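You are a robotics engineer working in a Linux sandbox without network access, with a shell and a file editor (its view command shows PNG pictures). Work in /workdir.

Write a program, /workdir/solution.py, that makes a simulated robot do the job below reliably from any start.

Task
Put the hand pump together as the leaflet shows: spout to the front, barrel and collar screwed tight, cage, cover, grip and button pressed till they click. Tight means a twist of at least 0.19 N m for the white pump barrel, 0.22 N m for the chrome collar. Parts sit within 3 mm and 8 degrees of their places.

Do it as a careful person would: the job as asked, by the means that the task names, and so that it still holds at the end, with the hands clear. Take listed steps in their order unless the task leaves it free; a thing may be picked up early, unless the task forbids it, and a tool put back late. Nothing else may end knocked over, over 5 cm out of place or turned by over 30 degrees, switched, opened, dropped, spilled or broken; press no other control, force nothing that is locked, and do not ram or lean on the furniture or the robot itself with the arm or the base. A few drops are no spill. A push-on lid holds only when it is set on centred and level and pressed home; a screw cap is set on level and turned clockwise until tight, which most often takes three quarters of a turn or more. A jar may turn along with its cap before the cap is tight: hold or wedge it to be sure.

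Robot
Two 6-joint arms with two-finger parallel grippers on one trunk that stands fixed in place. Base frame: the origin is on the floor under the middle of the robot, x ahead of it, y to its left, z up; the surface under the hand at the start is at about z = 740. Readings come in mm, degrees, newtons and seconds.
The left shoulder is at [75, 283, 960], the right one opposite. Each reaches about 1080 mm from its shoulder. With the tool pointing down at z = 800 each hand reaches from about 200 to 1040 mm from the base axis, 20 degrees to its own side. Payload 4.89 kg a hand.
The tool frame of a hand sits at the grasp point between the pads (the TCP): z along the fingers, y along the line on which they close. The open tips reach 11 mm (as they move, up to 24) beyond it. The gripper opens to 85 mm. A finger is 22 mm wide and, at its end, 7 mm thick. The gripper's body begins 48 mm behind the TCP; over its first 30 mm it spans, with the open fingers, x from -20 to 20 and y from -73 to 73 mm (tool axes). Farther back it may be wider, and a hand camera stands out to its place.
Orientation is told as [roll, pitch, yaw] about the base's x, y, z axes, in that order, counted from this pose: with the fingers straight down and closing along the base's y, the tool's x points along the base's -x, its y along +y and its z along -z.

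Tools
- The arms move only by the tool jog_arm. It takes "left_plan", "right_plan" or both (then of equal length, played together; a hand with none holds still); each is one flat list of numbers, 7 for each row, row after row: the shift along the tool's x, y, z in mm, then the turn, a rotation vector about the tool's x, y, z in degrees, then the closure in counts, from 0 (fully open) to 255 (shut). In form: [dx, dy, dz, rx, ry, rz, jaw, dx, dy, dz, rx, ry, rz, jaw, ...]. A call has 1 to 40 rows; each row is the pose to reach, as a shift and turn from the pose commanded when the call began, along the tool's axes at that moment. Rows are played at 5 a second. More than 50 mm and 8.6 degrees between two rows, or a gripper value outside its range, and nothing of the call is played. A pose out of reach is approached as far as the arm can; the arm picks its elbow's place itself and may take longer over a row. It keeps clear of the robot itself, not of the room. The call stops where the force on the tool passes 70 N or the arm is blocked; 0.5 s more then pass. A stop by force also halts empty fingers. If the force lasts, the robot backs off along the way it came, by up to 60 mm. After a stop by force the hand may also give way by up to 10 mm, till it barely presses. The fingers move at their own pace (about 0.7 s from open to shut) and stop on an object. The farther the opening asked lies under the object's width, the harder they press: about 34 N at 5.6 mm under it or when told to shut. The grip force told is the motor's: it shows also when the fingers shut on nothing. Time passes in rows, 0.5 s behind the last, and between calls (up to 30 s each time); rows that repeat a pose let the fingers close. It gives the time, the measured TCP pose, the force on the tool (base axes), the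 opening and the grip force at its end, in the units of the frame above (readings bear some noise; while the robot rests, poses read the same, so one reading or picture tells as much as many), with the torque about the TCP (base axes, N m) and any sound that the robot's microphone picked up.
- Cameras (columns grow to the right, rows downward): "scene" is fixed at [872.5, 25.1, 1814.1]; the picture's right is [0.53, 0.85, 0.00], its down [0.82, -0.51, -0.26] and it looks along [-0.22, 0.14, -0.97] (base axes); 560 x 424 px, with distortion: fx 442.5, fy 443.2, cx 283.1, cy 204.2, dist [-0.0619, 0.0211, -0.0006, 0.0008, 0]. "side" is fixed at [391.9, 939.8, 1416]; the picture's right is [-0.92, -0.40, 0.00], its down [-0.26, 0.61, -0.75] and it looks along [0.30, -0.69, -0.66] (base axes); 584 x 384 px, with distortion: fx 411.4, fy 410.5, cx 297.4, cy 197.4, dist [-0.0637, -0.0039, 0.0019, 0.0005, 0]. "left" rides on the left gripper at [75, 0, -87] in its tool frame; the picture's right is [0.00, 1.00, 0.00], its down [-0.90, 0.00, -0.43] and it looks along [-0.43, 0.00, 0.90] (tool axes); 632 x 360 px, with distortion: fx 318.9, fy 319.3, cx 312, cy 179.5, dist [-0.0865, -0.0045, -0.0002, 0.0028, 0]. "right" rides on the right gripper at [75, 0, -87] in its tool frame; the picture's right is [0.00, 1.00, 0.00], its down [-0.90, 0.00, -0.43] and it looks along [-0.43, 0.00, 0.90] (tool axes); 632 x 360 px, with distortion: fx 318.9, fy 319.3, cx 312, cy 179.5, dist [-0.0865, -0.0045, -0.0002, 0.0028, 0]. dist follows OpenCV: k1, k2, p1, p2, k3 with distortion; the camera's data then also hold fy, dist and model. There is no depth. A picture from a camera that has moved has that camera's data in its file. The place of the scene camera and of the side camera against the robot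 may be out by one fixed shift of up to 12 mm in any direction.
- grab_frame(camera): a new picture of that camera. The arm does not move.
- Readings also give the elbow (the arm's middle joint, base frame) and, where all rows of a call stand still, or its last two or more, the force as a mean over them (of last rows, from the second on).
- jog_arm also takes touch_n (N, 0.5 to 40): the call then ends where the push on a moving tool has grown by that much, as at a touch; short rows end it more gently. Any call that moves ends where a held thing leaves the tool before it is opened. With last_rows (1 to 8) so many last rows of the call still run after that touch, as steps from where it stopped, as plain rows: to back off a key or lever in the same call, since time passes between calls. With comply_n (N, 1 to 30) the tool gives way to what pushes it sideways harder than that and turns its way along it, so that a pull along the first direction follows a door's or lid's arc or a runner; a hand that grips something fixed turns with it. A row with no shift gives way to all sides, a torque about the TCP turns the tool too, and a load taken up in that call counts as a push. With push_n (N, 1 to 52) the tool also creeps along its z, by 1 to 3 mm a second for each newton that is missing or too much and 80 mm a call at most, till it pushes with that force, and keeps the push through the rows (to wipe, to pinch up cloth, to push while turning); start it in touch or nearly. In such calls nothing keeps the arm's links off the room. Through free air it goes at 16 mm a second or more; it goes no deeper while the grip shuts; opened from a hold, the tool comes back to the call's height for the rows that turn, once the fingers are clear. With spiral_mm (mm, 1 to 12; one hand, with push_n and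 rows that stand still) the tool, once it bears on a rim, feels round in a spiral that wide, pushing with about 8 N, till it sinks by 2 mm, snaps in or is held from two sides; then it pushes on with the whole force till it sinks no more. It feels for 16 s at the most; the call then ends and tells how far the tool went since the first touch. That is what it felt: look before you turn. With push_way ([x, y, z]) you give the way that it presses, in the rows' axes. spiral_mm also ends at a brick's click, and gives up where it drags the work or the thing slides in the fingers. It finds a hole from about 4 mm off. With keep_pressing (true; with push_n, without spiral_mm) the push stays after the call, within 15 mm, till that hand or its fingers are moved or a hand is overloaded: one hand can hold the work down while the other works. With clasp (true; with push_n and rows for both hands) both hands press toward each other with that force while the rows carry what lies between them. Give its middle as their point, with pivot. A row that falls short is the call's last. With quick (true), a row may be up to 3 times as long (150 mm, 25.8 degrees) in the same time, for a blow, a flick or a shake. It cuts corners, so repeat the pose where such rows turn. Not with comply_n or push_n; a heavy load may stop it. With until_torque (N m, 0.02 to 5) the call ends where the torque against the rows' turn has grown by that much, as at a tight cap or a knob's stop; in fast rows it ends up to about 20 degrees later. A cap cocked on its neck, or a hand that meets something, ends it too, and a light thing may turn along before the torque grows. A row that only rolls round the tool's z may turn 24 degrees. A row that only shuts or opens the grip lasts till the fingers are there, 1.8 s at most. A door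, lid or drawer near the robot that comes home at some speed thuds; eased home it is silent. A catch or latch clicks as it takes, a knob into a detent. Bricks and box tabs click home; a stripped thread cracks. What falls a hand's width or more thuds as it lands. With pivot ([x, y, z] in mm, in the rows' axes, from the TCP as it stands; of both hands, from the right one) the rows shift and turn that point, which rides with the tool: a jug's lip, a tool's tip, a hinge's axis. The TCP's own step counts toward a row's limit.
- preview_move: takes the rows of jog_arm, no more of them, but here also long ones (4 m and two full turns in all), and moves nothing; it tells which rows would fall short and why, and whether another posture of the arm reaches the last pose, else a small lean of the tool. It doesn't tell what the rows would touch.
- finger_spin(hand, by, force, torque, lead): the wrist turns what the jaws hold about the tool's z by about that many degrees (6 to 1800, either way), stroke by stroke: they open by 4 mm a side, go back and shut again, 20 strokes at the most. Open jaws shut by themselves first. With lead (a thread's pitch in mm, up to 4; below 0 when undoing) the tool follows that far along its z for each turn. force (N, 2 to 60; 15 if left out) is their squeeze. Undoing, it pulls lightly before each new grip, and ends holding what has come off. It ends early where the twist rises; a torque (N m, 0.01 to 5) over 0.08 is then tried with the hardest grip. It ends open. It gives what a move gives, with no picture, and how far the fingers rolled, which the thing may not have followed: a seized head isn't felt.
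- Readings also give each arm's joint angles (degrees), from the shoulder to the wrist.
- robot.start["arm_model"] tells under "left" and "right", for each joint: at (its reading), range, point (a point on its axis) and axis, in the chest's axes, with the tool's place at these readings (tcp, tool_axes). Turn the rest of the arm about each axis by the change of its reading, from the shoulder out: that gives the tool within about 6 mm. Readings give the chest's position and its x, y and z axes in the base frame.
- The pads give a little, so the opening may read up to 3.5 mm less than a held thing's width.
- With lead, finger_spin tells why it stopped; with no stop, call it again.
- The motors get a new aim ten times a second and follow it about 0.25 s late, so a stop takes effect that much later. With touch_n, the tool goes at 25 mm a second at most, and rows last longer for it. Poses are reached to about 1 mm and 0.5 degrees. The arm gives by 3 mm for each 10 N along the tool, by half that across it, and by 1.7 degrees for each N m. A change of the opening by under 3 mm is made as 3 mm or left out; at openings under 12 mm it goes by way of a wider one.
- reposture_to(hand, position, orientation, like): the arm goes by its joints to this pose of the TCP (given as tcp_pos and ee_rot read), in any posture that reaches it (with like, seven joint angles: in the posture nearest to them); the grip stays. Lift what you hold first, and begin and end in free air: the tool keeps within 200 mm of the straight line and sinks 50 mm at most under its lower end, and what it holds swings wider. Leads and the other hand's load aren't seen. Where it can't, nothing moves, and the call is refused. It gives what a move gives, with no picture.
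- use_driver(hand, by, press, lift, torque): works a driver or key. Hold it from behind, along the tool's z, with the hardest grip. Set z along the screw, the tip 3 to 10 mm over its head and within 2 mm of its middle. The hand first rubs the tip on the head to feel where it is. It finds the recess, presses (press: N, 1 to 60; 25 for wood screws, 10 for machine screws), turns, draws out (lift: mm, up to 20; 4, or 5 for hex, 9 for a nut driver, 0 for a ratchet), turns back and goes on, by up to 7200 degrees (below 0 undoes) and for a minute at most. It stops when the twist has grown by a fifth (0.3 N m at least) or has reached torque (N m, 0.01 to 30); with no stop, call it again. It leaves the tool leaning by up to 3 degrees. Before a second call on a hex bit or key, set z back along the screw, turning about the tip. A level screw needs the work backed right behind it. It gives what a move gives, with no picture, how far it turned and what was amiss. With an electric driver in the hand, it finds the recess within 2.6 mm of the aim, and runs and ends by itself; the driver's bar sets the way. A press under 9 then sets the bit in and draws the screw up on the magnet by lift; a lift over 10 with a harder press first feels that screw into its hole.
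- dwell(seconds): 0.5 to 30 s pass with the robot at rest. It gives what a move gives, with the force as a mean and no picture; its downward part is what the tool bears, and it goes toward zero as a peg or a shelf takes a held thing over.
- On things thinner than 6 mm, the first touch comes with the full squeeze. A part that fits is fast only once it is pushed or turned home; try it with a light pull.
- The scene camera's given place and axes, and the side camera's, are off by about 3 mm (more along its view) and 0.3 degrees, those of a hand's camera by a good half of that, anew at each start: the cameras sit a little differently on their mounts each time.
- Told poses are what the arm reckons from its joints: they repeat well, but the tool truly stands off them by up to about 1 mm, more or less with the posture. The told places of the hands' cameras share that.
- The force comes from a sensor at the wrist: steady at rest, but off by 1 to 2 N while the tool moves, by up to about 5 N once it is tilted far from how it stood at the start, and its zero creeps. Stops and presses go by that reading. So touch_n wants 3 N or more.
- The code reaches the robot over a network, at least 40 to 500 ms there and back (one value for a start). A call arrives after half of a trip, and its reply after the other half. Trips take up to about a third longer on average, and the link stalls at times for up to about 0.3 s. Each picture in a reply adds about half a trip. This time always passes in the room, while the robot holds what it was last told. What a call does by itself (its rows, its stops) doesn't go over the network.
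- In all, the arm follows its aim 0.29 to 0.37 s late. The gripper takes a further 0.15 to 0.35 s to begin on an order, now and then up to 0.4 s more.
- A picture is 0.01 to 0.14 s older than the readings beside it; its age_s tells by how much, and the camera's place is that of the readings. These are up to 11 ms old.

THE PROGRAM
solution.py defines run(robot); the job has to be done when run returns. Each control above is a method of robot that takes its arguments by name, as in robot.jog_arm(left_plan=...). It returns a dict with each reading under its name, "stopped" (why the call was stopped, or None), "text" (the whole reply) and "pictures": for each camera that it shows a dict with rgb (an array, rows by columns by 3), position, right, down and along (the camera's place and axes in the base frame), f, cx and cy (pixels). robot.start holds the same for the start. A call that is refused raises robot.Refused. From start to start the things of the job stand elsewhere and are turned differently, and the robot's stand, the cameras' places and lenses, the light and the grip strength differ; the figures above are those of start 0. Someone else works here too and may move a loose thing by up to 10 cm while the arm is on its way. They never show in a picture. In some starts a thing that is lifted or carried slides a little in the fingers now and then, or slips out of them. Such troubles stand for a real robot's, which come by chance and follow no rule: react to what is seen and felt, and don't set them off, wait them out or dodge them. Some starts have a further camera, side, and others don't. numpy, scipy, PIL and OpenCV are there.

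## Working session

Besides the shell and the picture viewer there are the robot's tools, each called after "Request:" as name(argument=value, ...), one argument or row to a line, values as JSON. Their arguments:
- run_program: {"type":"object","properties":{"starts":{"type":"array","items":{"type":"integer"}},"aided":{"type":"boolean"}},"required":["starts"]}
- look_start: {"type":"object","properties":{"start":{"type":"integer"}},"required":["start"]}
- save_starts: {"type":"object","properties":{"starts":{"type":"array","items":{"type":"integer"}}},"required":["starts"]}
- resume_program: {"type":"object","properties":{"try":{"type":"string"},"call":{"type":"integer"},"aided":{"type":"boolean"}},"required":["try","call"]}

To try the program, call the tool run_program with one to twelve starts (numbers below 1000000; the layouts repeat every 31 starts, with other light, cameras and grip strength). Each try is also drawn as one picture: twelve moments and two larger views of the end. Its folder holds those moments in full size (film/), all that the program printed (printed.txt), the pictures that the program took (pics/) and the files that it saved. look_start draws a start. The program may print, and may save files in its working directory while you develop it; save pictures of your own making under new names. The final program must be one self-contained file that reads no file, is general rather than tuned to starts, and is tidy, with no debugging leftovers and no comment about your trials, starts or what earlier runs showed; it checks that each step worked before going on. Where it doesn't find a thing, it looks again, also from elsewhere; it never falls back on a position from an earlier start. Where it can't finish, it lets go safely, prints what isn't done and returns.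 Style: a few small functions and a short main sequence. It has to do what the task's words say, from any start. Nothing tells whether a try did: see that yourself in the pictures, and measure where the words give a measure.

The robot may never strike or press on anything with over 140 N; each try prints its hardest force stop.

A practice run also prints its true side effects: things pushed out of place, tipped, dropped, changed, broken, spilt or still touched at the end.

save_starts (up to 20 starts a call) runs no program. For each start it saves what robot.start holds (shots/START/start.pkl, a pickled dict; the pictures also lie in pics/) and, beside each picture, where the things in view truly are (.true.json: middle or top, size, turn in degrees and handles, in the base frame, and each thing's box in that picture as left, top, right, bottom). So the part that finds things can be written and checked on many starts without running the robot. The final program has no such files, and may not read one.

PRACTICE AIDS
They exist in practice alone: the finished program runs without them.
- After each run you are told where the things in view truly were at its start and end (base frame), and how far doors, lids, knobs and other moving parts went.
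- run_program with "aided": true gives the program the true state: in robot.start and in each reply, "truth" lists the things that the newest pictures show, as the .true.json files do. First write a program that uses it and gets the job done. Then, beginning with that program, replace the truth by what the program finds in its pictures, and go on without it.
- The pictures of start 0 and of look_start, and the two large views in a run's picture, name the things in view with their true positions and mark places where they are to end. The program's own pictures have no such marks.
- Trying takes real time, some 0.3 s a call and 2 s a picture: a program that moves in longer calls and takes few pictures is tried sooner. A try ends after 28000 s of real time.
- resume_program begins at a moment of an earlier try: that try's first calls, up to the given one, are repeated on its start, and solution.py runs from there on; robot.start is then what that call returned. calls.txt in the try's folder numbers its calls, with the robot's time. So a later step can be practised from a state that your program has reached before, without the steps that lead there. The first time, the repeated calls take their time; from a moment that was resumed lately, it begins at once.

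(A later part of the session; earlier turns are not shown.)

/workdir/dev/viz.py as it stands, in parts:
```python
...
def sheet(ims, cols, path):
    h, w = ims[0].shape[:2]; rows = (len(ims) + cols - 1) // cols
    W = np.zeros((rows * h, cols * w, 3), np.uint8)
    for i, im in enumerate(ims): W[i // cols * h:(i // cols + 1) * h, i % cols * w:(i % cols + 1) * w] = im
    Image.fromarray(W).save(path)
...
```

Request:
run_program(
  starts=[13,14,15,16,17,18,19,20,21,22,23,24],
  aided=true,
)

```text
start 13: the program ran to its end; ended at 23 s after 21 calls; force stops 0; side effects: none; picture: runs/018_start13/film.png
truly, at the start (base frame, mm): blue valve ball middle [606.0, 240.0, 748.0], turned 56.0 degrees; black gasket middle [962.0, -133.0, 742.0], turned 116.0 degrees; chrome spout middle [715.0, 514.0, 758.0], turned -48.0 degrees; green outlet valve middle [1007.0, 36.0, 749.0], turned 173.0 degrees; orange plunger middle [956.0, 161.0, 789.0], turned 160.0 degrees; grey guide bush middle [832.0, -141.0, 756.0], turned -36.0 degrees; red rod seal middle [624.0, 157.0, 742.0], turned 145.0 degrees; yellow ball cage middle [672.0, -34.0, 759.0], turned -88.0 degrees; white pump barrel middle [706.0, 272.0, 785.0], turned -67.0 degrees; chrome valve cover middle [738.0, -181.0, 752.0], turned -178.0 degrees; chrome collar middle [803.0, 47.0, 765.0], turned -88.0 degrees; black ribbed grip middle [719.0, 360.0, 750.0], turned -146.0 degrees; grey grip button middle [812.0, -33.0, 763.0], turned -88.0 degrees; small draining board middle [777.0, -29.0, 750.0], turned -88.0 degrees
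truly, at the end (base frame, mm): blue valve ball middle [606.0, 240.0, 748.0], turned 56.0 degrees; black gasket middle [962.0, -133.0, 742.0], turned 116.0 degrees; chrome spout middle [715.0, 514.0, 758.0], turned -48.0 degrees; green outlet valve middle [1007.0, 36.0, 749.0], turned 173.0 degrees; orange plunger middle [956.0, 161.0, 789.0], turned 160.0 degrees; grey guide bush middle [832.0, -141.0, 756.0], turned -36.0 degrees; red rod seal middle [624.0, 157.0, 742.0], turned 145.0 degrees; yellow ball cage middle [672.0, -34.0, 759.0], turned -88.0 degrees; white pump barrel middle [706.0, 272.0, 785.0], turned -67.0 degrees; chrome valve cover middle [738.0, -181.0, 752.0], turned -178.0 degrees; chrome collar middle [803.0, 47.0, 765.0], turned -88.0 degrees; black ribbed grip middle [719.0, 360.0, 750.0], turned -146.0 degrees; grey grip button middle [812.0, -33.0, 763.0], turned -88.0 degrees; hand pump leaflet middle [938.0, 420.0, 873.0], turned -90.0 degrees; small draining board middle [777.0, -29.0, 750.0], turned -88.0 degrees

start 14: the program ran to its end; ended at 24 s after 21 calls; force stops 0; side effects: none; picture: runs/018_start14/film.png
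truly, at the start (base frame, mm): blue valve ball middle [713.0, 216.0, 748.0], turned 96.0 degrees; black gasket middle [868.0, -74.0, 750.0], turned 15.0 degrees; chrome spout middle [790.0, 589.0, 758.0], turned 85.0 degrees; green outlet valve middle [673.0, 131.0, 749.0], turned 54.0 degrees; orange plunger middle [1046.0, 129.0, 789.0], turned -133.0 degrees; grey guide bush middle [934.0, 20.0, 756.0], turned 16.0 degrees; red rod seal middle [1007.0, 262.0, 742.0], turned -40.0 degrees; yellow ball cage middle [739.0, 45.0, 759.0], turned -90.0 degrees; white pump barrel middle [813.0, 481.0, 767.0], turned -146.0 degrees; chrome valve cover middle [801.0, -93.0, 755.0], turned 94.0 degrees; chrome collar middle [874.0, 120.0, 765.0], turned -90.0 degrees; black ribbed grip middle [713.0, 450.0, 750.0], turned -105.0 degrees; grey grip button middle [879.0, 40.0, 763.0], turned -90.0 degrees
truly, at the end (base frame, mm): blue valve ball middle [713.0, 216.0, 748.0], turned 96.0 degrees; black gasket middle [868.0, -74.0, 750.0], turned 15.0 degrees; chrome spout middle [790.0, 589.0, 758.0], turned 85.0 degrees; green outlet valve middle [673.0, 131.0, 749.0], turned 54.0 degrees; orange plunger middle [1046.0, 129.0, 789.0], turned -133.0 degrees; grey guide bush middle [934.0, 20.0, 756.0], turned 16.0 degrees; red rod seal middle [1007.0, 262.0, 742.0], turned -40.0 degrees; yellow ball cage middle [739.0, 45.0, 759.0], turned -90.0 degrees; white pump barrel middle [813.0, 481.0, 767.0], turned -146.0 degrees; chrome valve cover middle [801.0, -93.0, 755.0], turned 94.0 degrees; chrome collar middle [874.0, 120.0, 765.0], turned -90.0 degrees; black ribbed grip middle [713.0, 450.0, 750.0], turned -105.0 degrees; grey grip button middle [879.0, 40.0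, 763.0], turned -90.0 degrees; small draining board middle [844.0, 45.0, 750.0], turned -90.0 degrees; hand pump leaflet middle [988.0, 520.0, 873.0], turned -90.0 degrees

start 15: the program ran to its end; ended at 24 s after 21 calls; force stops 0; side effects: none; picture: runs/018_start15/film.png
truly, at the start (base frame, mm): blue valve ball middle [710.0, 14.0, 756.0], turned -33.0 degrees; black gasket middle [650.0, 144.0, 742.0], turned -175.0 degrees; chrome spout middle [656.0, 502.0, 758.0], turned -177.0 degrees; green outlet valve middle [728.0, -193.0, 757.0], turned 159.0 degrees; orange plunger middle [888.0, 98.0, 789.0], turned 170.0 degrees; grey guide bush middle [724.0, 92.0, 748.0], turned -139.0 degrees; red rod seal middle [953.0, -252.0, 742.0], turned -117.0 degrees; yellow ball cage middle [698.0, -102.0, 759.0], turned -96.0 degrees; white pump barrel middle [710.0, 261.0, 767.0], turned -127.0 degrees; chrome valve cover middle [776.0, -155.0, 759.0], turned 6.0 degrees; chrome collar middle [828.0, -24.0, 765.0], turned 143.0 degrees; black ribbed grip middle [738.0, 381.0, 750.0], turned 78.0 degrees; grey grip button middle [837.0, -121.0, 763.0], turned -96.0 degrees; small draining board middle [802.0, -112.0, 750.0], turned -96.0 degrees
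truly, at the end (base frame, mm): blue valve ball middle [710.0, 14.0, 756.0], turned -33.0 degrees; black gasket middle [650.0, 144.0, 742.0], turned -175.0 degrees; chrome spout middle [656.0, 502.0, 758.0], turned -177.0 degrees; green outlet valve middle [728.0, -193.0, 757.0], turned 159.0 degrees; orange plunger middle [888.0, 98.0, 789.0], turned 170.0 degrees; grey guide bush middle [724.0, 92.0, 748.0], turned -139.0 degrees; red rod seal middle [953.0, -252.0, 742.0], turned -117.0 degrees; yellow ball cage middle [698.0, -102.0, 759.0], turned -96.0 degrees; white pump barrel middle [710.0, 261.0, 767.0], turned -127.0 degrees; chrome valve cover middle [776.0, -155.0, 759.0], turned 6.0 degrees; chrome collar middle [828.0, -24.0, 765.0], turned 143.0 degrees; black ribbed grip middle [738.0, 381.0, 750.0], turned 78.0 degrees; grey grip button middle [837.0, -121.0, 763.0], turned -96.0 degrees; hand pump leaflet middle [934.0, 394.0, 873.0], turned -87.0 degrees

start 16: the program ran to its end; ended at 28 s after 21 calls; force stops 0; side effects: none; picture: runs/018_start16/film.png
truly, at the start (base frame, mm): blue valve ball middle [620.0, 60.0, 748.0], turned 117.0 degrees; black gasket middle [907.0, 112.0, 742.0], turned 89.0 degrees; chrome spout middle [726.0, 456.0, 758.0], turned 32.0 degrees; green outlet valve middle [728.0, 9.0, 757.0], turned -137.0 degrees; orange plunger middle [693.0, -166.0, 797.0], turned -165.0 degrees; grey guide bush middle [995.0, -141.0, 748.0], turned 6.0 degrees; red rod seal middle [664.0, 113.0, 742.0], turned 64.0 degrees; yellow ball cage middle [674.0, -113.0, 759.0], turned -92.0 degrees; white pump barrel middle [681.0, 212.0, 767.0], turned -157.0 degrees; chrome valve cover middle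 [741.0, -196.0, 759.0], turned -92.0 degrees; chrome collar middle [812.0, -43.0, 765.0], turned -92.0 degrees; black ribbed grip middle [725.0, 307.0, 750.0], turned -116.0 degrees; grey grip button middle [799.0, -117.0, 763.0], turned 178.0 degrees; small draining board middle [779.0, -117.0, 750.0], turned -92.0 degrees
truly, at the end (base frame, mm): blue valve ball middle [620.0, 60.0, 748.0], turned 117.0 degrees; black gasket middle [907.0, 112.0, 742.0], turned 89.0 degrees; chrome spout middle [726.0, 456.0, 758.0], turned 32.0 degrees; green outlet valve middle [728.0, 9.0, 757.0], turned -137.0 degrees; orange plunger middle [693.0, -166.0, 797.0], turned -165.0 degrees; grey guide bush middle [995.0, -141.0, 748.0], turned 6.0 degrees; red rod seal middle [664.0, 113.0, 742.0], turned 64.0 degrees; yellow ball cage middle [674.0, -113.0, 759.0], turned -92.0 degrees; white pump barrel middle [681.0, 212.0, 767.0], turned -157.0 degrees; chrome valve cover middle [741.0, -196.0, 759.0], turned -92.0 degrees; chrome collar middle [812.0, -43.0, 765.0], turned -92.0 degrees; black ribbed grip middle [725.0, 307.0, 750.0], turned -116.0 degrees; grey grip button middle [799.0, -117.0, 763.0], turned 178.0 degrees; hand pump leaflet middle [942.0, 372.0, 873.0], turned -90.0 degrees

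start 17: the program ran to its end; ended at 27 s after 21 calls; force stops 0; side effects: none; picture: runs/018_start17/film.png
truly, at the start (base frame, mm): blue valve ball middle [678.0, -111.0, 756.0], turned -20.0 degrees; black gasket middle [628.0, 111.0, 742.0], turned -164.0 degrees; chrome spout middle [670.0, 552.0, 758.0], turned 14.0 degrees; green outlet valve middle [962.0, -87.0, 757.0], turned 62.0 degrees; orange plunger middle [593.0, 15.0, 789.0], turned 171.0 degrees; grey guide bush middle [773.0, -197.0, 748.0], turned -131.0 degrees; red rod seal middle [908.0, -163.0, 747.0], turned -115.0 degrees; yellow ball cage middle [711.0, -9.0, 759.0], turned -142.0 degrees; white pump barrel middle [652.0, 292.0, 767.0], turned -171.0 degrees; chrome valve cover middle [787.0, -103.0, 759.0], turned -92.0 degrees; chrome collar middle [857.0, 50.0, 765.0], turned -92.0 degrees; black ribbed grip middle [668.0, 385.0, 750.0], turned -129.0 degrees; grey grip button middle [859.0, -30.0, 763.0], turned -92.0 degrees; small draining board middle [824.0, -24.0, 750.0], turned -92.0 degrees; hand pump leaflet middle [888.0, 420.0, 873.0], turned -90.0 degrees
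truly, at the end (base frame, mm): blue valve ball middle [678.0, -111.0, 756.0], turned -20.0 degrees; black gasket middle [628.0, 111.0, 742.0], turned -164.0 degrees; chrome spout middle [670.0, 552.0, 758.0], turned 14.0 degrees; green outlet valve middle [962.0, -87.0, 757.0], turned 62.0 degrees; orange plunger middle [593.0, 15.0, 789.0], turned 171.0 degrees; grey guide bush middle [773.0, -197.0, 748.0], turned -131.0 degrees; red rod seal middle [908.0, -163.0, 747.0], turned -115.0 degrees; yellow ball cage middle [711.0, -9.0, 759.0], turned -142.0 degrees; white pump barrel middle [652.0, 292.0, 767.0], turned -171.0 degrees; chrome valve cover middle [787.0, -103.0, 759.0], turned -92.0 degrees; chrome collar middle [857.0, 50.0, 765.0], turned -92.0 degrees; black ribbed grip middle [668.0, 385.0, 750.0], turned -129.0 degrees; grey grip button middle [859.0, -30.0, 763.0], turned -92.0 degrees; hand pump leaflet middle [888.0, 420.0, 873.0], turned -90.0 degrees; small draining board middle [824.0, -24.0, 750.0], turned -92.0 degrees

start 18: the program ran to its end; ended at 24 s after 21 calls; force stops 0; side effects: none; picture: runs/018_start18/film.png
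truly, at the start (base frame, mm): blue valve ball middle [905.0, 32.0, 748.0], turned -8.0 degrees; black gasket middle [918.0, -25.0, 749.0], turned -95.0 degrees; chrome spout middle [715.0, 452.0, 758.0], turned 150.0 degrees; green outlet valve middle [626.0, -137.0, 749.0], turned 159.0 degrees; orange plunger middle [848.0, -253.0, 797.0], turned -7.0 degrees; grey guide bush middle [1003.0, -120.0, 748.0], turned -15.0 degrees; red rod seal middle [663.0, 160.0, 742.0], turned -73.0 degrees; yellow ball cage middle [689.0, -155.0, 759.0], turned -90.0 degrees; white pump barrel middle [780.0, 189.0, 785.0], turned -77.0 degrees; chrome valve cover middle [753.0, -185.0, 759.0], turned 52.0 degrees; chrome collar middle [815.0, -95.0, 765.0], turned -87.0 degrees; black ribbed grip middle [659.0, 252.0, 750.0], turned -127.0 degrees; grey grip button middle [829.0, -160.0, 763.0], turned -90.0 degrees; hand pump leaflet middle [942.0, 288.0, 873.0], turned -88.0 degrees; white hose elbow middle [739.0, 599.0, 769.0], turned -90.0 degrees; small draining board middle [794.0, -155.0, 750.0], turned -90.0 degrees
truly, at the end (base frame, mm): blue valve ball middle [905.0, 32.0, 748.0], turned -8.0 degrees; black gasket middle [918.0, -25.0, 749.0], turned -95.0 degrees; chrome spout middle [715.0, 452.0, 758.0], turned 150.0 degrees; green outlet valve middle [626.0, -137.0, 749.0], turned 159.0 degrees; orange plunger middle [848.0, -253.0, 797.0], turned -7.0 degrees; grey guide bush middle [1003.0, -120.0, 748.0], turned -15.0 degrees; red rod seal middle [663.0, 160.0, 742.0], turned -73.0 degrees; yellow ball cage middle [689.0, -155.0, 759.0], turned -90.0 degrees; white pump barrel middle [780.0, 189.0, 785.0], turned -77.0 degrees; chrome valve cover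 middle [753.0, -185.0, 759.0], turned 52.0 degrees; chrome collar middle [815.0, -95.0, 765.0], turned -87.0 degrees; black ribbed grip middle [659.0, 252.0, 750.0], turned -127.0 degrees; grey grip button middle [829.0, -160.0, 763.0], turned -90.0 degrees; hand pump leaflet middle [942.0, 288.0, 873.0], turned -88.0 degrees

start 19: the program ran to its end; ended at 31 s after 21 calls; force stops 0; side effects: none; picture: runs/018_start19/film.png
truly, at the start (base frame, mm): blue valve ball middle [832.0, 150.0, 748.0], turned -52.0 degrees; black gasket middle [705.0, 174.0, 742.0], turned -14.0 degrees; chrome spout middle [687.0, 540.0, 758.0], turned 106.0 degrees; green outlet valve middle [994.0, -121.0, 749.0], turned -113.0 degrees; orange plunger middle [812.0, -155.0, 789.0], turned 156.0 degrees; grey guide bush middle [814.0, -83.0, 756.0], turned 27.0 degrees; red rod seal middle [891.0, -137.0, 748.0], turned 121.0 degrees; yellow ball cage middle [689.0, -5.0, 759.0], turned -90.0 degrees; white pump barrel middle [776.0, 382.0, 785.0], turned -60.0 degrees; chrome valve cover middle [742.0, -66.0, 759.0], turned -99.0 degrees; chrome collar middle [813.0, 82.0, 765.0], turned -67.0 degrees; black ribbed grip middle [670.0, 399.0, 750.0], turned -53.0 degrees; grey grip button middle [829.0, -10.0, 763.0], turned -90.0 degrees; small draining board middle [794.0, -5.0, 750.0], turned -90.0 degrees
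truly, at the end (base frame, mm): blue valve ball middle [832.0, 150.0, 748.0], turned -52.0 degrees; black gasket middle [705.0, 174.0, 742.0], turned -14.0 degrees; chrome spout middle [687.0, 540.0, 758.0], turned 106.0 degrees; green outlet valve middle [994.0, -121.0, 749.0], turned -113.0 degrees; orange plunger middle [812.0, -155.0, 789.0], turned 156.0 degrees; grey guide bush middle [814.0, -83.0, 756.0], turned 27.0 degrees; red rod seal middle [891.0, -137.0, 748.0], turned 121.0 degrees; yellow ball cage middle [689.0, -5.0, 759.0], turned -90.0 degrees; white pump barrel middle [776.0, 382.0, 785.0], turned -60.0 degrees; chrome valve cover middle [742.0, -66.0, 759.0], turned -99.0 degrees; chrome collar middle [813.0, 82.0, 765.0], turned -67.0 degrees; black ribbed grip middle [670.0, 399.0, 750.0], turned -53.0 degrees; grey grip button middle [829.0, -10.0, 763.0], turned -90.0 degrees; hand pump leaflet middle [938.0, 470.0, 873.0], turned -90.0 degrees; small draining board middle [794.0, -5.0, 750.0], turned -90.0 degrees

start 20: the program ran to its end; ended at 23 s after 21 calls; force stops 0; side effects: none; picture: runs/018_start20/film.png
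truly, at the start (base frame, mm): blue valve ball middle [565.0, 11.0, 748.0], turned -116.0 degrees; black gasket middle [840.0, 252.0, 742.0], turned 166.0 degrees; chrome spout middle [667.0, 640.0, 758.0], turned -102.0 degrees; green outlet valve middle [578.0, 73.0, 749.0], turned -64.0 degrees; orange plunger middle [657.0, -105.0, 789.0], turned 170.0 degrees; grey guide bush middle [901.0, 49.0, 753.0], turned -19.0 degrees; red rod seal middle [665.0, 214.0, 742.0], turned 25.0 degrees; yellow ball cage middle [639.0, 45.0, 759.0], turned -90.0 degrees; white pump barrel middle [677.0, 429.0, 785.0], turned -81.0 degrees; chrome valve cover middle [730.0, -101.0, 752.0], turned 1.0 degrees; chrome collar middle [774.0, 120.0, 765.0], turned -90.0 degrees; black ribbed grip middle [633.0, 520.0, 750.0], turned 76.0 degrees; grey grip button middle [779.0, 40.0, 763.0], turned -90.0 degrees; hand pump leaflet middle [887.0, 521.0, 873.0], turned -88.0 degrees; small draining board middle [744.0, 45.0, 750.0], turned -90.0 degrees
truly, at the end (base frame, mm): blue valve ball middle [565.0, 11.0, 748.0], turned -116.0 degrees; black gasket middle [840.0, 252.0, 742.0], turned 166.0 degrees; chrome spout middle [667.0, 640.0, 758.0], turned -102.0 degrees; green outlet valve middle [578.0, 73.0, 749.0], turned -64.0 degrees; orange plunger middle [657.0, -105.0, 789.0], turned 170.0 degrees; grey guide bush middle [901.0, 49.0, 753.0], turned -19.0 degrees; red rod seal middle [665.0, 214.0, 742.0], turned 25.0 degrees; yellow ball cage middle [639.0, 45.0, 759.0], turned -90.0 degrees; white pump barrel middle [677.0, 429.0, 785.0], turned -81.0 degrees; chrome valve cover middle [730.0, -101.0, 752.0], turned 1.0 degrees; chrome collar middle [774.0, 120.0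, 765.0], turned -90.0 degrees; black ribbed grip middle [633.0, 520.0, 750.0], turned 76.0 degrees; grey grip button middle [779.0, 40.0, 763.0], turned -90.0 degrees; small draining board middle [744.0, 45.0, 750.0], turned -90.0 degrees; hand pump leaflet middle [887.0, 521.0, 873.0], turned -88.0 degrees

start 21: the program ran to its end; ended at 22 s after 21 calls; force stops 0; side effects: none; picture: runs/018_start21/film.png
truly, at the start (base frame, mm): blue valve ball middle [639.0, 135.0, 748.0], turned 47.0 degrees; black gasket middle [892.0, 157.0, 742.0], turned 115.0 degrees; chrome spout middle [675.0, 559.0, 758.0], turned 76.0 degrees; green outlet valve middle [573.0, 187.0, 749.0], turned -83.0 degrees; orange plunger middle [946.0, 85.0, 789.0], turned 163.0 degrees; grey guide bush middle [683.0, 228.0, 748.0], turned -58.0 degrees; red rod seal middle [827.0, 184.0, 742.0], turned 76.0 degrees; yellow ball cage middle [652.0, 2.0, 759.0], turned -122.0 degrees; white pump barrel middle [718.0, 425.0, 767.0], turned -141.0 degrees; chrome valve cover middle [720.0, -52.0, 759.0], turned 7.0 degrees; chrome collar middle [773.0, 94.0, 765.0], turned 149.0 degrees; black ribbed grip middle [593.0, 443.0, 750.0], turned -94.0 degrees; grey grip button middle [784.0, 25.0, 755.0], turned -127.0 degrees; hand pump leaflet middle [892.0, 479.0, 873.0], turned -90.0 degrees; small draining board middle [744.0, -5.0, 750.0], turned -90.0 degrees; white hose elbow middle [689.0, 749.0, 769.0], turned -90.0 degrees
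truly, at the end (base frame, mm): blue valve ball middle [639.0, 135.0, 748.0], turned 47.0 degrees; black gasket middle [892.0, 157.0, 742.0], turned 115.0 degrees; chrome spout middle [675.0, 559.0, 758.0], turned 76.0 degrees; green outlet valve middle [573.0, 187.0, 749.0], turned -83.0 degrees; orange plunger middle [946.0, 85.0, 789.0], turned 163.0 degrees; grey guide bush middle [683.0, 228.0, 748.0], turned -58.0 degrees; red rod seal middle [827.0, 184.0, 742.0], turned 76.0 degrees; yellow ball cage middle [652.0, 2.0, 759.0], turned -122.0 degrees; white pump barrel middle [718.0, 425.0, 767.0], turned -141.0 degrees; chrome valve cover middle [720.0, -52.0, 759.0], turned 7.0 degrees; chrome collar middle [773.0, 94.0, 765.0], turned 149.0 degrees; black ribbed grip middle [593.0, 443.0, 750.0], turned -94.0 degrees; grey grip button middle [784.0, 25.0, 755.0], turned -127.0 degrees; hand pump leaflet middle [892.0, 479.0, 873.0], turned -90.0 degrees; small draining board middle [744.0, -5.0, 750.0], turned -90.0 degrees

start 22: the program ran to its end; ended at 24 s after 21 calls; force stops 0; side effects: none; picture: runs/018_start22/film.png
truly, at the start (base frame, mm): blue valve ball middle [932.0, -104.0, 756.0], turned 147.0 degrees; black gasket middle [652.0, 70.0, 742.0], turned -112.0 degrees; chrome spout middle [680.0, 402.0, 758.0], turned -102.0 degrees; green outlet valve middle [730.0, 22.0, 749.0], turned 141.0 degrees; orange plunger middle [991.0, 97.0, 789.0], turned 96.0 degrees; grey guide bush middle [848.0, -302.0, 748.0], turned -179.0 degrees; red rod seal middle [877.0, 58.0, 742.0], turned -100.0 degrees; yellow ball cage middle [673.0, -140.0, 759.0], turned -8.0 degrees; white pump barrel middle [673.0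, 169.0, 785.0], turned -122.0 degrees; chrome valve cover middle [743.0, -232.0, 759.0], turned 165.0 degrees; chrome collar middle [824.0, -80.0, 765.0], turned -90.0 degrees; black ribbed grip middle [671.0, 310.0, 750.0], turned -71.0 degrees; grey grip button middle [829.0, -160.0, 763.0], turned -90.0 degrees
truly, at the end (base frame, mm): blue valve ball middle [932.0, -104.0, 756.0], turned 147.0 degrees; black gasket middle [652.0, 70.0, 742.0], turned -112.0 degrees; chrome spout middle [680.0, 402.0, 758.0], turned -102.0 degrees; green outlet valve middle [730.0, 22.0, 749.0], turned 141.0 degrees; orange plunger middle [991.0, 97.0, 789.0], turned 96.0 degrees; grey guide bush middle [848.0, -302.0, 748.0], turned -179.0 degrees; red rod seal middle [877.0, 58.0, 742.0], turned -100.0 degrees; yellow ball cage middle [673.0, -140.0, 759.0], turned -8.0 degrees; white pump barrel middle [673.0, 169.0, 785.0], turned -122.0 degrees; chrome valve cover middle [743.0, -232.0, 759.0], turned 165.0 degrees; chrome collar middle [824.0, -80.0, 765.0], turned -90.0 degrees; black ribbed grip middle [671.0, 310.0, 750.0], turned -71.0 degrees; grey grip button middle [829.0, -160.0, 763.0], turned -90.0 degrees; hand pump leaflet middle [941.0, 338.0, 873.0], turned -90.0 degrees

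start 23: the program ran to its end; ended at 28 s after 21 calls; force stops 0; side effects: none; picture: runs/018_start23/film.png
truly, at the start (base frame, mm): blue valve ball middle [604.0, 410.0, 748.0], turned 90.0 degrees; black gasket middle [935.0, -2.0, 742.0], turned 82.0 degrees; chrome spout middle [689.0, 607.0, 758.0], turned -94.0 degrees; green outlet valve middle [781.0, -44.0, 757.0], turned -126.0 degrees; orange plunger middle [856.0, 268.0, 789.0], turned 107.0 degrees; grey guide bush middle [942.0, 175.0, 748.0], turned -77.0 degrees; red rod seal middle [631.0, -84.0, 750.0], turned -95.0 degrees; yellow ball cage middle [613.0, 38.0, 759.0], turned -90.0 degrees; white pump barrel middle [717.0, 468.0, 785.0], turned -87.0 degrees; chrome valve cover middle [696.0, -65.0, 759.0], turned -133.0 degrees; chrome collar middle [748.0, 113.0, 765.0], turned -90.0 degrees; black ribbed grip middle [605.0, 489.0, 750.0], turned -75.0 degrees; grey grip button middle [731.0, 26.0, 761.0], turned 38.0 degrees; hand pump leaflet middle [889.0, 527.0, 873.0], turned -92.0 degrees; small draining board middle [718.0, 38.0, 750.0], turned -90.0 degrees
truly, at the end (base frame, mm): blue valve ball middle [604.0, 410.0, 748.0], turned 90.0 degrees; black gasket middle [935.0, -2.0, 742.0], turned 82.0 degrees; chrome spout middle [689.0, 607.0, 758.0], turned -94.0 degrees; green outlet valve middle [781.0, -44.0, 757.0], turned -126.0 degrees; orange plunger middle [856.0, 268.0, 789.0], turned 107.0 degrees; grey guide bush middle [942.0, 175.0, 748.0], turned -77.0 degrees; red rod seal middle [631.0, -84.0, 750.0], turned -95.0 degrees; yellow ball cage middle [613.0, 38.0, 759.0], turned -90.0 degrees; white pump barrel middle [717.0,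 468.0, 785.0], turned -87.0 degrees; chrome valve cover middle [696.0, -65.0, 759.0], turned -133.0 degrees; chrome collar middle [748.0, 113.0, 765.0], turned -90.0 degrees; black ribbed grip middle [605.0, 489.0, 750.0], turned -75.0 degrees; grey grip button middle [731.0, 26.0, 761.0], turned 38.0 degrees; small draining board middle [718.0, 38.0, 750.0], turned -90.0 degrees; hand pump leaflet middle [889.0, 527.0, 873.0], turned -92.0 degrees

start 24: the program ran to its end; ended at 29 s after 21 calls; force stops 0; side effects: none; picture: runs/018_start24/film.png
truly, at the start (base frame, mm): blue valve ball middle [910.0, -158.0, 756.0], turned -153.0 degrees; black gasket middle [886.0, 124.0, 742.0], turned -103.0 degrees; chrome spout middle [700.0, 573.0, 758.0], turned 25.0 degrees; green outlet valve middle [975.0, -14.0, 749.0], turned 80.0 degrees; orange plunger middle [999.0, -163.0, 789.0], turned 64.0 degrees; grey guide bush middle [700.0, 112.0, 748.0], turned -175.0 degrees; red rod seal middle [777.0, 256.0, 742.0], turned -75.0 degrees; yellow ball cage middle [661.0, -61.0, 759.0], turned -92.0 degrees; white pump barrel middle [686.0, 224.0, 785.0], turned -121.0 degrees; chrome valve cover middle [728.0, -121.0, 759.0], turned -30.0 degrees; chrome collar middle [799.0, 9.0, 765.0], turned -92.0 degrees; black ribbed grip middle [718.0, 452.0, 750.0], turned -122.0 degrees; grey grip button middle [788.0, -87.0, 761.0], turned 92.0 degrees; hand pump leaflet middle [938.0, 428.0, 873.0], turned -87.0 degrees; small draining board middle [766.0, -65.0, 750.0], turned -92.0 degrees
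truly, at the end (base frame, mm): blue valve ball middle [910.0, -158.0, 756.0], turned -153.0 degrees; black gasket middle [886.0, 124.0, 742.0], turned -103.0 degrees; chrome spout middle [700.0, 573.0, 758.0], turned 25.0 degrees; green outlet valve middle [975.0, -14.0, 749.0], turned 80.0 degrees; orange plunger middle [999.0, -163.0, 789.0], turned 64.0 degrees; grey guide bush middle [700.0, 112.0, 748.0], turned -175.0 degrees; red rod seal middle [777.0, 256.0, 742.0], turned -75.0 degrees; yellow ball cage middle [661.0, -61.0, 759.0], turned -92.0 degrees; white pump barrel middle [686.0, 224.0, 785.0], turned -121.0 degrees; chrome valve cover middle [728.0, -121.0, 759.0], turned -30.0 degrees; chrome collar middle [799.0, 9.0, 765.0], turned -92.0 degrees; black ribbed grip middle [718.0, 452.0, 750.0], turned -122.0 degrees; grey grip button middle [788.0, -87.0, 761.0], turned 92.0 degrees; hand pump leaflet middle [938.0, 428.0, 873.0], turned -87.0 degrees; small draining board middle [766.0, -65.0, 750.0], turned -92.0 degrees
```

Request:
run_program(
  starts=[0,25,26,27,28,29,30],
  aided=true,
)

```text
start 0: the program ran to its end; ended at 28 s after 21 calls; force stops 0; side effects: none; picture: runs/019_start0/film.png
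truly, at the start (base frame, mm): blue valve ball middle [738.0, 129.0, 748.0], turned 131.0 degrees; black gasket middle [678.0, 129.0, 748.0], turned -75.0 degrees; chrome spout middle [685.0, 623.0, 758.0], turned 79.0 degrees; green outlet valve middle [925.0, 129.0, 749.0], turned 128.0 degrees; orange plunger middle [578.0, 36.0, 789.0], turned -95.0 degrees; grey guide bush middle [766.0, -77.0, 756.0], turned -173.0 degrees; red rod seal middle [881.0, 105.0, 750.0], turned 71.0 degrees; yellow ball cage middle [626.0, 3.0, 759.0], turned 95.0 degrees; white pump barrel middle [647.0, 361.0, 767.0], turned -32.0 degrees; chrome valve cover middle [691.0, -155.0, 752.0], turned -5.0 degrees; chrome collar middle [774.0, 70.0, 765.0], turned -90.0 degrees; black ribbed grip middle [712.0, 475.0, 750.0], turned 137.0 degrees; grey grip button middle [779.0, -10.0, 763.0], turned -90.0 degrees; hand pump leaflet middle [893.0, 464.0, 873.0], turned -89.0 degrees; small draining board middle [744.0, -5.0, 750.0], turned -90.0 degrees
truly, at the end (base frame, mm): blue valve ball middle [738.0, 129.0, 748.0], turned 131.0 degrees; black gasket middle [678.0, 129.0, 748.0], turned -75.0 degrees; chrome spout middle [685.0, 623.0, 758.0], turned 79.0 degrees; green outlet valve middle [925.0, 129.0, 749.0], turned 128.0 degrees; orange plunger middle [578.0, 36.0, 789.0], turned -95.0 degrees; grey guide bush middle [766.0, -77.0, 756.0], turned -173.0 degrees; red rod seal middle [881.0, 105.0, 750.0], turned 71.0 degrees; yellow ball cage middle [626.0, 3.0, 759.0], turned 95.0 degrees; white pump barrel middle [647.0, 361.0, 767.0], turned -32.0 degrees; chrome valve cover middle [691.0, -155.0, 752.0], turned -5.0 degrees; chrome collar middle [774.0, 70.0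, 765.0], turned -90.0 degrees; black ribbed grip middle [712.0, 475.0, 750.0], turned 137.0 degrees; grey grip button middle [779.0, -10.0, 763.0], turned -90.0 degrees; hand pump leaflet middle [893.0, 464.0, 873.0], turned -89.0 degrees; small draining board middle [744.0, -5.0, 750.0], turned -90.0 degrees

start 25: the program ran to its end; ended at 28 s after 21 calls; force stops 0; side effects: none; picture: runs/019_start25/film.png
truly, at the start (base frame, mm): blue valve ball middle [837.0, -255.0, 756.0], turned 44.0 degrees; black gasket middle [879.0, -143.0, 750.0], turned -8.0 degrees; chrome spout middle [695.0, 364.0, 758.0], turned -63.0 degrees; green outlet valve middle [756.0, -257.0, 757.0], turned -69.0 degrees; orange plunger middle [931.0, 37.0, 789.0], turned -161.0 degrees; grey guide bush middle [937.0, -256.0, 748.0], turned -138.0 degrees; red rod seal middle [850.0, -174.0, 750.0], turned 127.0 degrees; yellow ball cage middle [634.0, -154.0, 759.0], turned -89.0 degrees; white pump barrel middle [721.0, 203.0, 767.0], turned -41.0 degrees; chrome valve cover middle [705.0, -233.0, 759.0], turned -89.0 degrees; chrome collar middle [767.0, -76.0, 765.0], turned -89.0 degrees; black ribbed grip middle [602.0, 180.0, 750.0], turned -31.0 degrees; grey grip button middle [774.0, -156.0, 763.0], turned -89.0 degrees; small draining board middle [739.0, -152.0, 750.0], turned -89.0 degrees; hand pump leaflet middle [890.0, 325.0, 873.0], turned -89.0 degrees
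truly, at the end (base frame, mm): blue valve ball middle [837.0, -255.0, 756.0], turned 44.0 degrees; black gasket middle [879.0, -143.0, 750.0], turned -8.0 degrees; chrome spout middle [695.0, 364.0, 758.0], turned -63.0 degrees; green outlet valve middle [756.0, -257.0, 757.0], turned -69.0 degrees; orange plunger middle [931.0, 37.0, 789.0], turned -161.0 degrees; grey guide bush middle [937.0, -256.0, 748.0], turned -138.0 degrees; red rod seal middle [850.0, -174.0, 750.0], turned 127.0 degrees; yellow ball cage middle [634.0, -154.0, 759.0], turned -89.0 degrees; white pump barrel middle [721.0, 203.0, 767.0], turned -41.0 degrees; chrome valve cover middle [705.0, -233.0, 759.0], turned -89.0 degrees; chrome collar middle [767.0, -76.0, 765.0], turned -89.0 degrees; black ribbed grip middle [602.0, 180.0, 750.0], turned -31.0 degrees; grey grip button middle [774.0, -156.0, 763.0], turned -89.0 degrees; hand pump leaflet middle [890.0, 325.0, 873.0], turned -89.0 degrees; small draining board middle [739.0, -152.0, 750.0], turned -89.0 degrees

start 26: the program ran to its end; ended at 26 s after 21 calls; force stops 0; side effects: none; picture: runs/019_start26/film.png
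truly, at the start (base frame, mm): blue valve ball middle [678.0, 291.0, 748.0], turned 70.0 degrees; black gasket middle [962.0, 99.0, 747.0], turned -26.0 degrees; chrome spout middle [764.0, 549.0, 758.0], turned -93.0 degrees; green outlet valve middle [752.0, 156.0, 757.0], turned 123.0 degrees; orange plunger middle [715.0, 235.0, 789.0], turned 85.0 degrees; grey guide bush middle [753.0, -107.0, 748.0], turned 176.0 degrees; red rod seal middle [839.0, 184.0, 742.0], turned 15.0 degrees; yellow ball cage middle [689.0, 45.0, 759.0], turned -90.0 degrees; white pump barrel middle [774.0, 434.0, 767.0], turned -134.0 degrees; chrome valve cover middle [759.0, -35.0, 759.0], turned -90.0 degrees; chrome collar middle [824.0, 120.0, 765.0], turned -90.0 degrees; black ribbed grip middle [673.0, 412.0, 750.0], turned 148.0 degrees; grey grip button middle [812.0, 21.0, 760.0], turned -113.0 degrees; small draining board middle [794.0, 45.0, 750.0], turned -90.0 degrees
truly, at the end (base frame, mm): blue valve ball middle [678.0, 291.0, 748.0], turned 70.0 degrees; black gasket middle [962.0, 99.0, 747.0], turned -26.0 degrees; chrome spout middle [764.0, 549.0, 758.0], turned -93.0 degrees; green outlet valve middle [752.0, 156.0, 757.0], turned 123.0 degrees; orange plunger middle [715.0, 235.0, 789.0], turned 85.0 degrees; grey guide bush middle [753.0, -107.0, 748.0], turned 176.0 degrees; red rod seal middle [839.0, 184.0, 742.0], turned 15.0 degrees; yellow ball cage middle [689.0, 45.0, 759.0], turned -90.0 degrees; white pump barrel middle [774.0, 434.0, 767.0], turned -134.0 degrees; chrome valve cover middle [759.0, -35.0, 759.0], turned -90.0 degrees; chrome collar middle [824.0, 120.0, 765.0], turned -90.0 degrees; black ribbed grip middle [673.0,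 412.0, 750.0], turned 148.0 degrees; grey grip button middle [812.0, 21.0, 760.0], turned -113.0 degrees; small draining board middle [794.0, 45.0, 750.0], turned -90.0 degrees; hand pump leaflet middle [947.0, 543.0, 873.0], turned -90.0 degrees

start 27: the program ran to its end; ended at 25 s after 21 calls; force stops 0; side effects: none; picture: runs/019_start27/film.png
truly, at the start (base frame, mm): blue valve ball middle [878.0, 111.0, 748.0], turned -2.0 degrees; black gasket middle [686.0, -191.0, 750.0], turned 80.0 degrees; chrome spout middle [718.0, 485.0, 758.0], turned 44.0 degrees; green outlet valve middle [716.0, 122.0, 749.0], turned -57.0 degrees; orange plunger middle [713.0, 206.0, 789.0], turned 85.0 degrees; grey guide bush middle [726.0, -245.0, 753.0], turned -22.0 degrees; red rod seal middle [641.0, 177.0, 742.0], turned -93.0 degrees; yellow ball cage middle [730.0, -111.0, 759.0], turned -91.0 degrees; white pump barrel middle [767.0, 331.0, 767.0], turned 112.0 degrees; chrome valve cover middle [798.0, -192.0, 759.0], turned -91.0 degrees; chrome collar middle [866.0, -38.0, 765.0], turned -91.0 degrees; black ribbed grip middle [652.0, 315.0, 750.0], turned -150.0 degrees; grey grip button middle [870.0, -118.0, 763.0], turned -91.0 degrees; hand pump leaflet middle [938.0, 370.0, 873.0], turned -90.0 degrees
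truly, at the end (base frame, mm): blue valve ball middle [878.0, 111.0, 748.0], turned -2.0 degrees; black gasket middle [686.0, -191.0, 750.0], turned 80.0 degrees; chrome spout middle [718.0, 485.0, 758.0], turned 44.0 degrees; green outlet valve middle [716.0, 122.0, 749.0], turned -57.0 degrees; orange plunger middle [713.0, 206.0, 789.0], turned 85.0 degrees; grey guide bush middle [726.0, -245.0, 753.0], turned -22.0 degrees; red rod seal middle [641.0, 177.0, 742.0], turned -93.0 degrees; yellow ball cage middle [730.0, -111.0, 759.0], turned -91.0 degrees; white pump barrel middle [767.0, 331.0, 767.0], turned 112.0 degrees; chrome valve cover middle [798.0, -192.0, 759.0], turned -91.0 degrees; chrome collar middle [866.0, -38.0, 765.0], turned -91.0 degrees; black ribbed grip middle [652.0, 315.0, 750.0], turned -150.0 degrees; grey grip button middle [870.0, -118.0, 763.0], turned -91.0 degrees; hand pump leaflet middle [938.0, 370.0, 873.0], turned -90.0 degrees

start 28: the program ran to its end; ended at 24 s after 21 calls; force stops 0; side effects: none; picture: runs/019_start28/film.png
truly, at the start (base frame, mm): blue valve ball middle [609.0, 4.0, 748.0], turned 84.0 degrees; black gasket middle [713.0, 324.0, 742.0], turned -108.0 degrees; chrome spout middle [718.0, 599.0, 758.0], turned -106.0 degrees; green outlet valve middle [816.0, -27.0, 757.0], turned -141.0 degrees; orange plunger middle [982.0, 57.0, 789.0], turned 24.0 degrees; grey guide bush middle [734.0, -89.0, 753.0], turned -66.0 degrees; red rod seal middle [892.0, 242.0, 742.0], turned -158.0 degrees; yellow ball cage middle [689.0, 45.0, 759.0], turned -90.0 degrees; white pump barrel middle [746.0, 426.0, 785.0], turned -99.0 degrees; chrome valve cover middle [768.0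, -15.0, 759.0], turned 95.0 degrees; chrome collar middle [824.0, 120.0, 765.0], turned -90.0 degrees; black ribbed grip middle [654.0, 499.0, 750.0], turned 129.0 degrees; grey grip button middle [829.0, 40.0, 763.0], turned -90.0 degrees; hand pump leaflet middle [938.0, 523.0, 873.0], turned -87.0 degrees; small draining board middle [794.0, 45.0, 750.0], turned -90.0 degrees
truly, at the end (base frame, mm): blue valve ball middle [609.0, 4.0, 748.0], turned 84.0 degrees; black gasket middle [713.0, 324.0, 742.0], turned -108.0 degrees; chrome spout middle [718.0, 599.0, 758.0], turned -106.0 degrees; green outlet valve middle [816.0, -27.0, 757.0], turned -141.0 degrees; orange plunger middle [982.0, 57.0, 789.0], turned 24.0 degrees; grey guide bush middle [734.0, -89.0, 753.0], turned -66.0 degrees; red rod seal middle [892.0, 242.0, 742.0], turned -158.0 degrees; yellow ball cage middle [689.0, 45.0, 759.0], turned -90.0 degrees; white pump barrel middle [746.0, 426.0, 785.0], turned -99.0 degrees; chrome valve cover middle [768.0, -15.0, 759.0], turned 95.0 degrees; chrome collar middle [824.0, 120.0, 765.0], turned -90.0 degrees; black ribbed grip middle [654.0, 499.0, 750.0], turned 129.0 degrees; grey grip button middle [829.0, 40.0, 763.0], turned -90.0 degrees; small draining board middle [794.0, 45.0, 750.0], turned -90.0 degrees; hand pump leaflet middle [938.0, 523.0, 873.0], turned -87.0 degrees

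start 29: the program ran to its end; ended at 32 s after 21 calls; force stops 0; side effects: none; picture: runs/019_start29/film.png
truly, at the start (base frame, mm): blue valve ball middle [673.0, 143.0, 748.0], turned -21.0 degrees; black gasket middle [973.0, -175.0, 747.0], turned 102.0 degrees; chrome spout middle [760.0, 413.0, 758.0], turned -95.0 degrees; green outlet valve middle [964.0, 19.0, 757.0], turned -122.0 degrees; orange plunger middle [940.0, -70.0, 797.0], turned -72.0 degrees; grey guide bush middle [909.0, 109.0, 748.0], turned -159.0 degrees; red rod seal middle [733.0, -217.0, 747.0], turned 71.0 degrees; yellow ball cage middle [706.0, -81.0, 759.0], turned -93.0 degrees; white pump barrel middle [780.0, 249.0, 767.0], turned 140.0 degrees; chrome valve cover middle [780.0, -141.0, 759.0], turned -156.0 degrees; chrome collar middle [862.0, -31.0, 765.0], turned -108.0 degrees; black ribbed grip middle [654.0, 311.0, 750.0], turned 109.0 degrees; grey grip button middle [867.0, -97.0, 761.0], turned -151.0 degrees; small draining board middle [810.0, -87.0, 750.0], turned -93.0 degrees
truly, at the end (base frame, mm): blue valve ball middle [673.0, 143.0, 748.0], turned -21.0 degrees; black gasket middle [973.0, -175.0, 747.0], turned 102.0 degrees; chrome spout middle [760.0, 413.0, 758.0], turned -95.0 degrees; green outlet valve middle [964.0, 19.0, 757.0], turned -122.0 degrees; orange plunger middle [940.0, -70.0, 797.0], turned -72.0 degrees; grey guide bush middle [909.0, 109.0, 748.0], turned -159.0 degrees; red rod seal middle [733.0, -217.0, 747.0], turned 71.0 degrees; yellow ball cage middle [706.0, -81.0, 759.0], turned -93.0 degrees; white pump barrel middle [780.0, 249.0, 767.0], turned 140.0 degrees; chrome valve cover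 middle [780.0, -141.0, 759.0], turned -156.0 degrees; chrome collar middle [862.0, -31.0, 765.0], turned -108.0 degrees; black ribbed grip middle [654.0, 311.0, 750.0], turned 109.0 degrees; grey grip button middle [867.0, -97.0, 761.0], turned -151.0 degrees; hand pump leaflet middle [938.0, 370.0, 873.0], turned -90.0 degrees; small draining board middle [810.0, -87.0, 750.0], turned -93.0 degrees

start 30: the program ran to its end; ended at 25 s after 21 calls; force stops 0; side effects: none; picture: runs/019_start30/film.png
truly, at the start (base frame, mm): blue valve ball middle [894.0, -40.0, 756.0], turned 59.0 degrees; black gasket middle [890.0, 128.0, 742.0], turned 27.0 degrees; chrome spout middle [741.0, 536.0, 758.0], turned 144.0 degrees; green outlet valve middle [855.0, -118.0, 757.0], turned 69.0 degrees; orange plunger middle [1002.0, -86.0, 789.0], turned -104.0 degrees; grey guide bush middle [907.0, -101.0, 756.0], turned 139.0 degrees; red rod seal middle [783.0, 104.0, 742.0], turned 51.0 degrees; yellow ball cage middle [689.0, -55.0, 759.0], turned -90.0 degrees; white pump barrel middle [672.0, 229.0, 785.0], turned -103.0 degrees; chrome valve cover middle [750.0, -170.0, 759.0], turned -103.0 degrees; chrome collar middle [824.0, 20.0, 765.0], turned -90.0 degrees; black ribbed grip middle [741.0, 364.0, 750.0], turned 141.0 degrees; grey grip button middle [829.0, -60.0, 763.0], turned -90.0 degrees
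truly, at the end (base frame, mm): blue valve ball middle [894.0, -40.0, 756.0], turned 59.0 degrees; black gasket middle [890.0, 128.0, 742.0], turned 27.0 degrees; chrome spout middle [741.0, 536.0, 758.0], turned 144.0 degrees; green outlet valve middle [855.0, -118.0, 757.0], turned 69.0 degrees; orange plunger middle [1002.0, -86.0, 789.0], turned -104.0 degrees; grey guide bush middle [907.0, -101.0, 756.0], turned 139.0 degrees; red rod seal middle [783.0, 104.0, 742.0], turned 51.0 degrees; yellow ball cage middle [689.0, -55.0, 759.0], turned -90.0 degrees; white pump barrel middle [672.0, 229.0, 785.0], turned -103.0 degrees; chrome valve cover middle [750.0, -170.0, 759.0], turned -103.0 degrees; chrome collar middle [824.0, 20.0, 765.0], turned -90.0 degrees; black ribbed grip middle [741.0, 364.0, 750.0], turned 141.0 degrees; grey grip button middle [829.0, -60.0, 763.0], turned -90.0 degrees; hand pump leaflet middle [938.0, 420.0, 873.0], turned -90.0 degrees; small draining board middle [794.0, -55.0, 750.0], turned -90.0 degrees
```

```bash
cd /workdir; cat runs/01[789]_start*/printed.txt | sort | uniq -c | head
cat > /tmp/a.py <<'E'
import sys; sys.path.insert(0,'/workdir/dev')
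from viz import *
d=pickle.load(open('/workdir/runs/017_start4/survey.pkl','rb'))
sheet([c['rgb'] for c in d['views']][:9],3,'/tmp/s.png')
E
python3 /tmp/a.py
```

```text
(no output)
```

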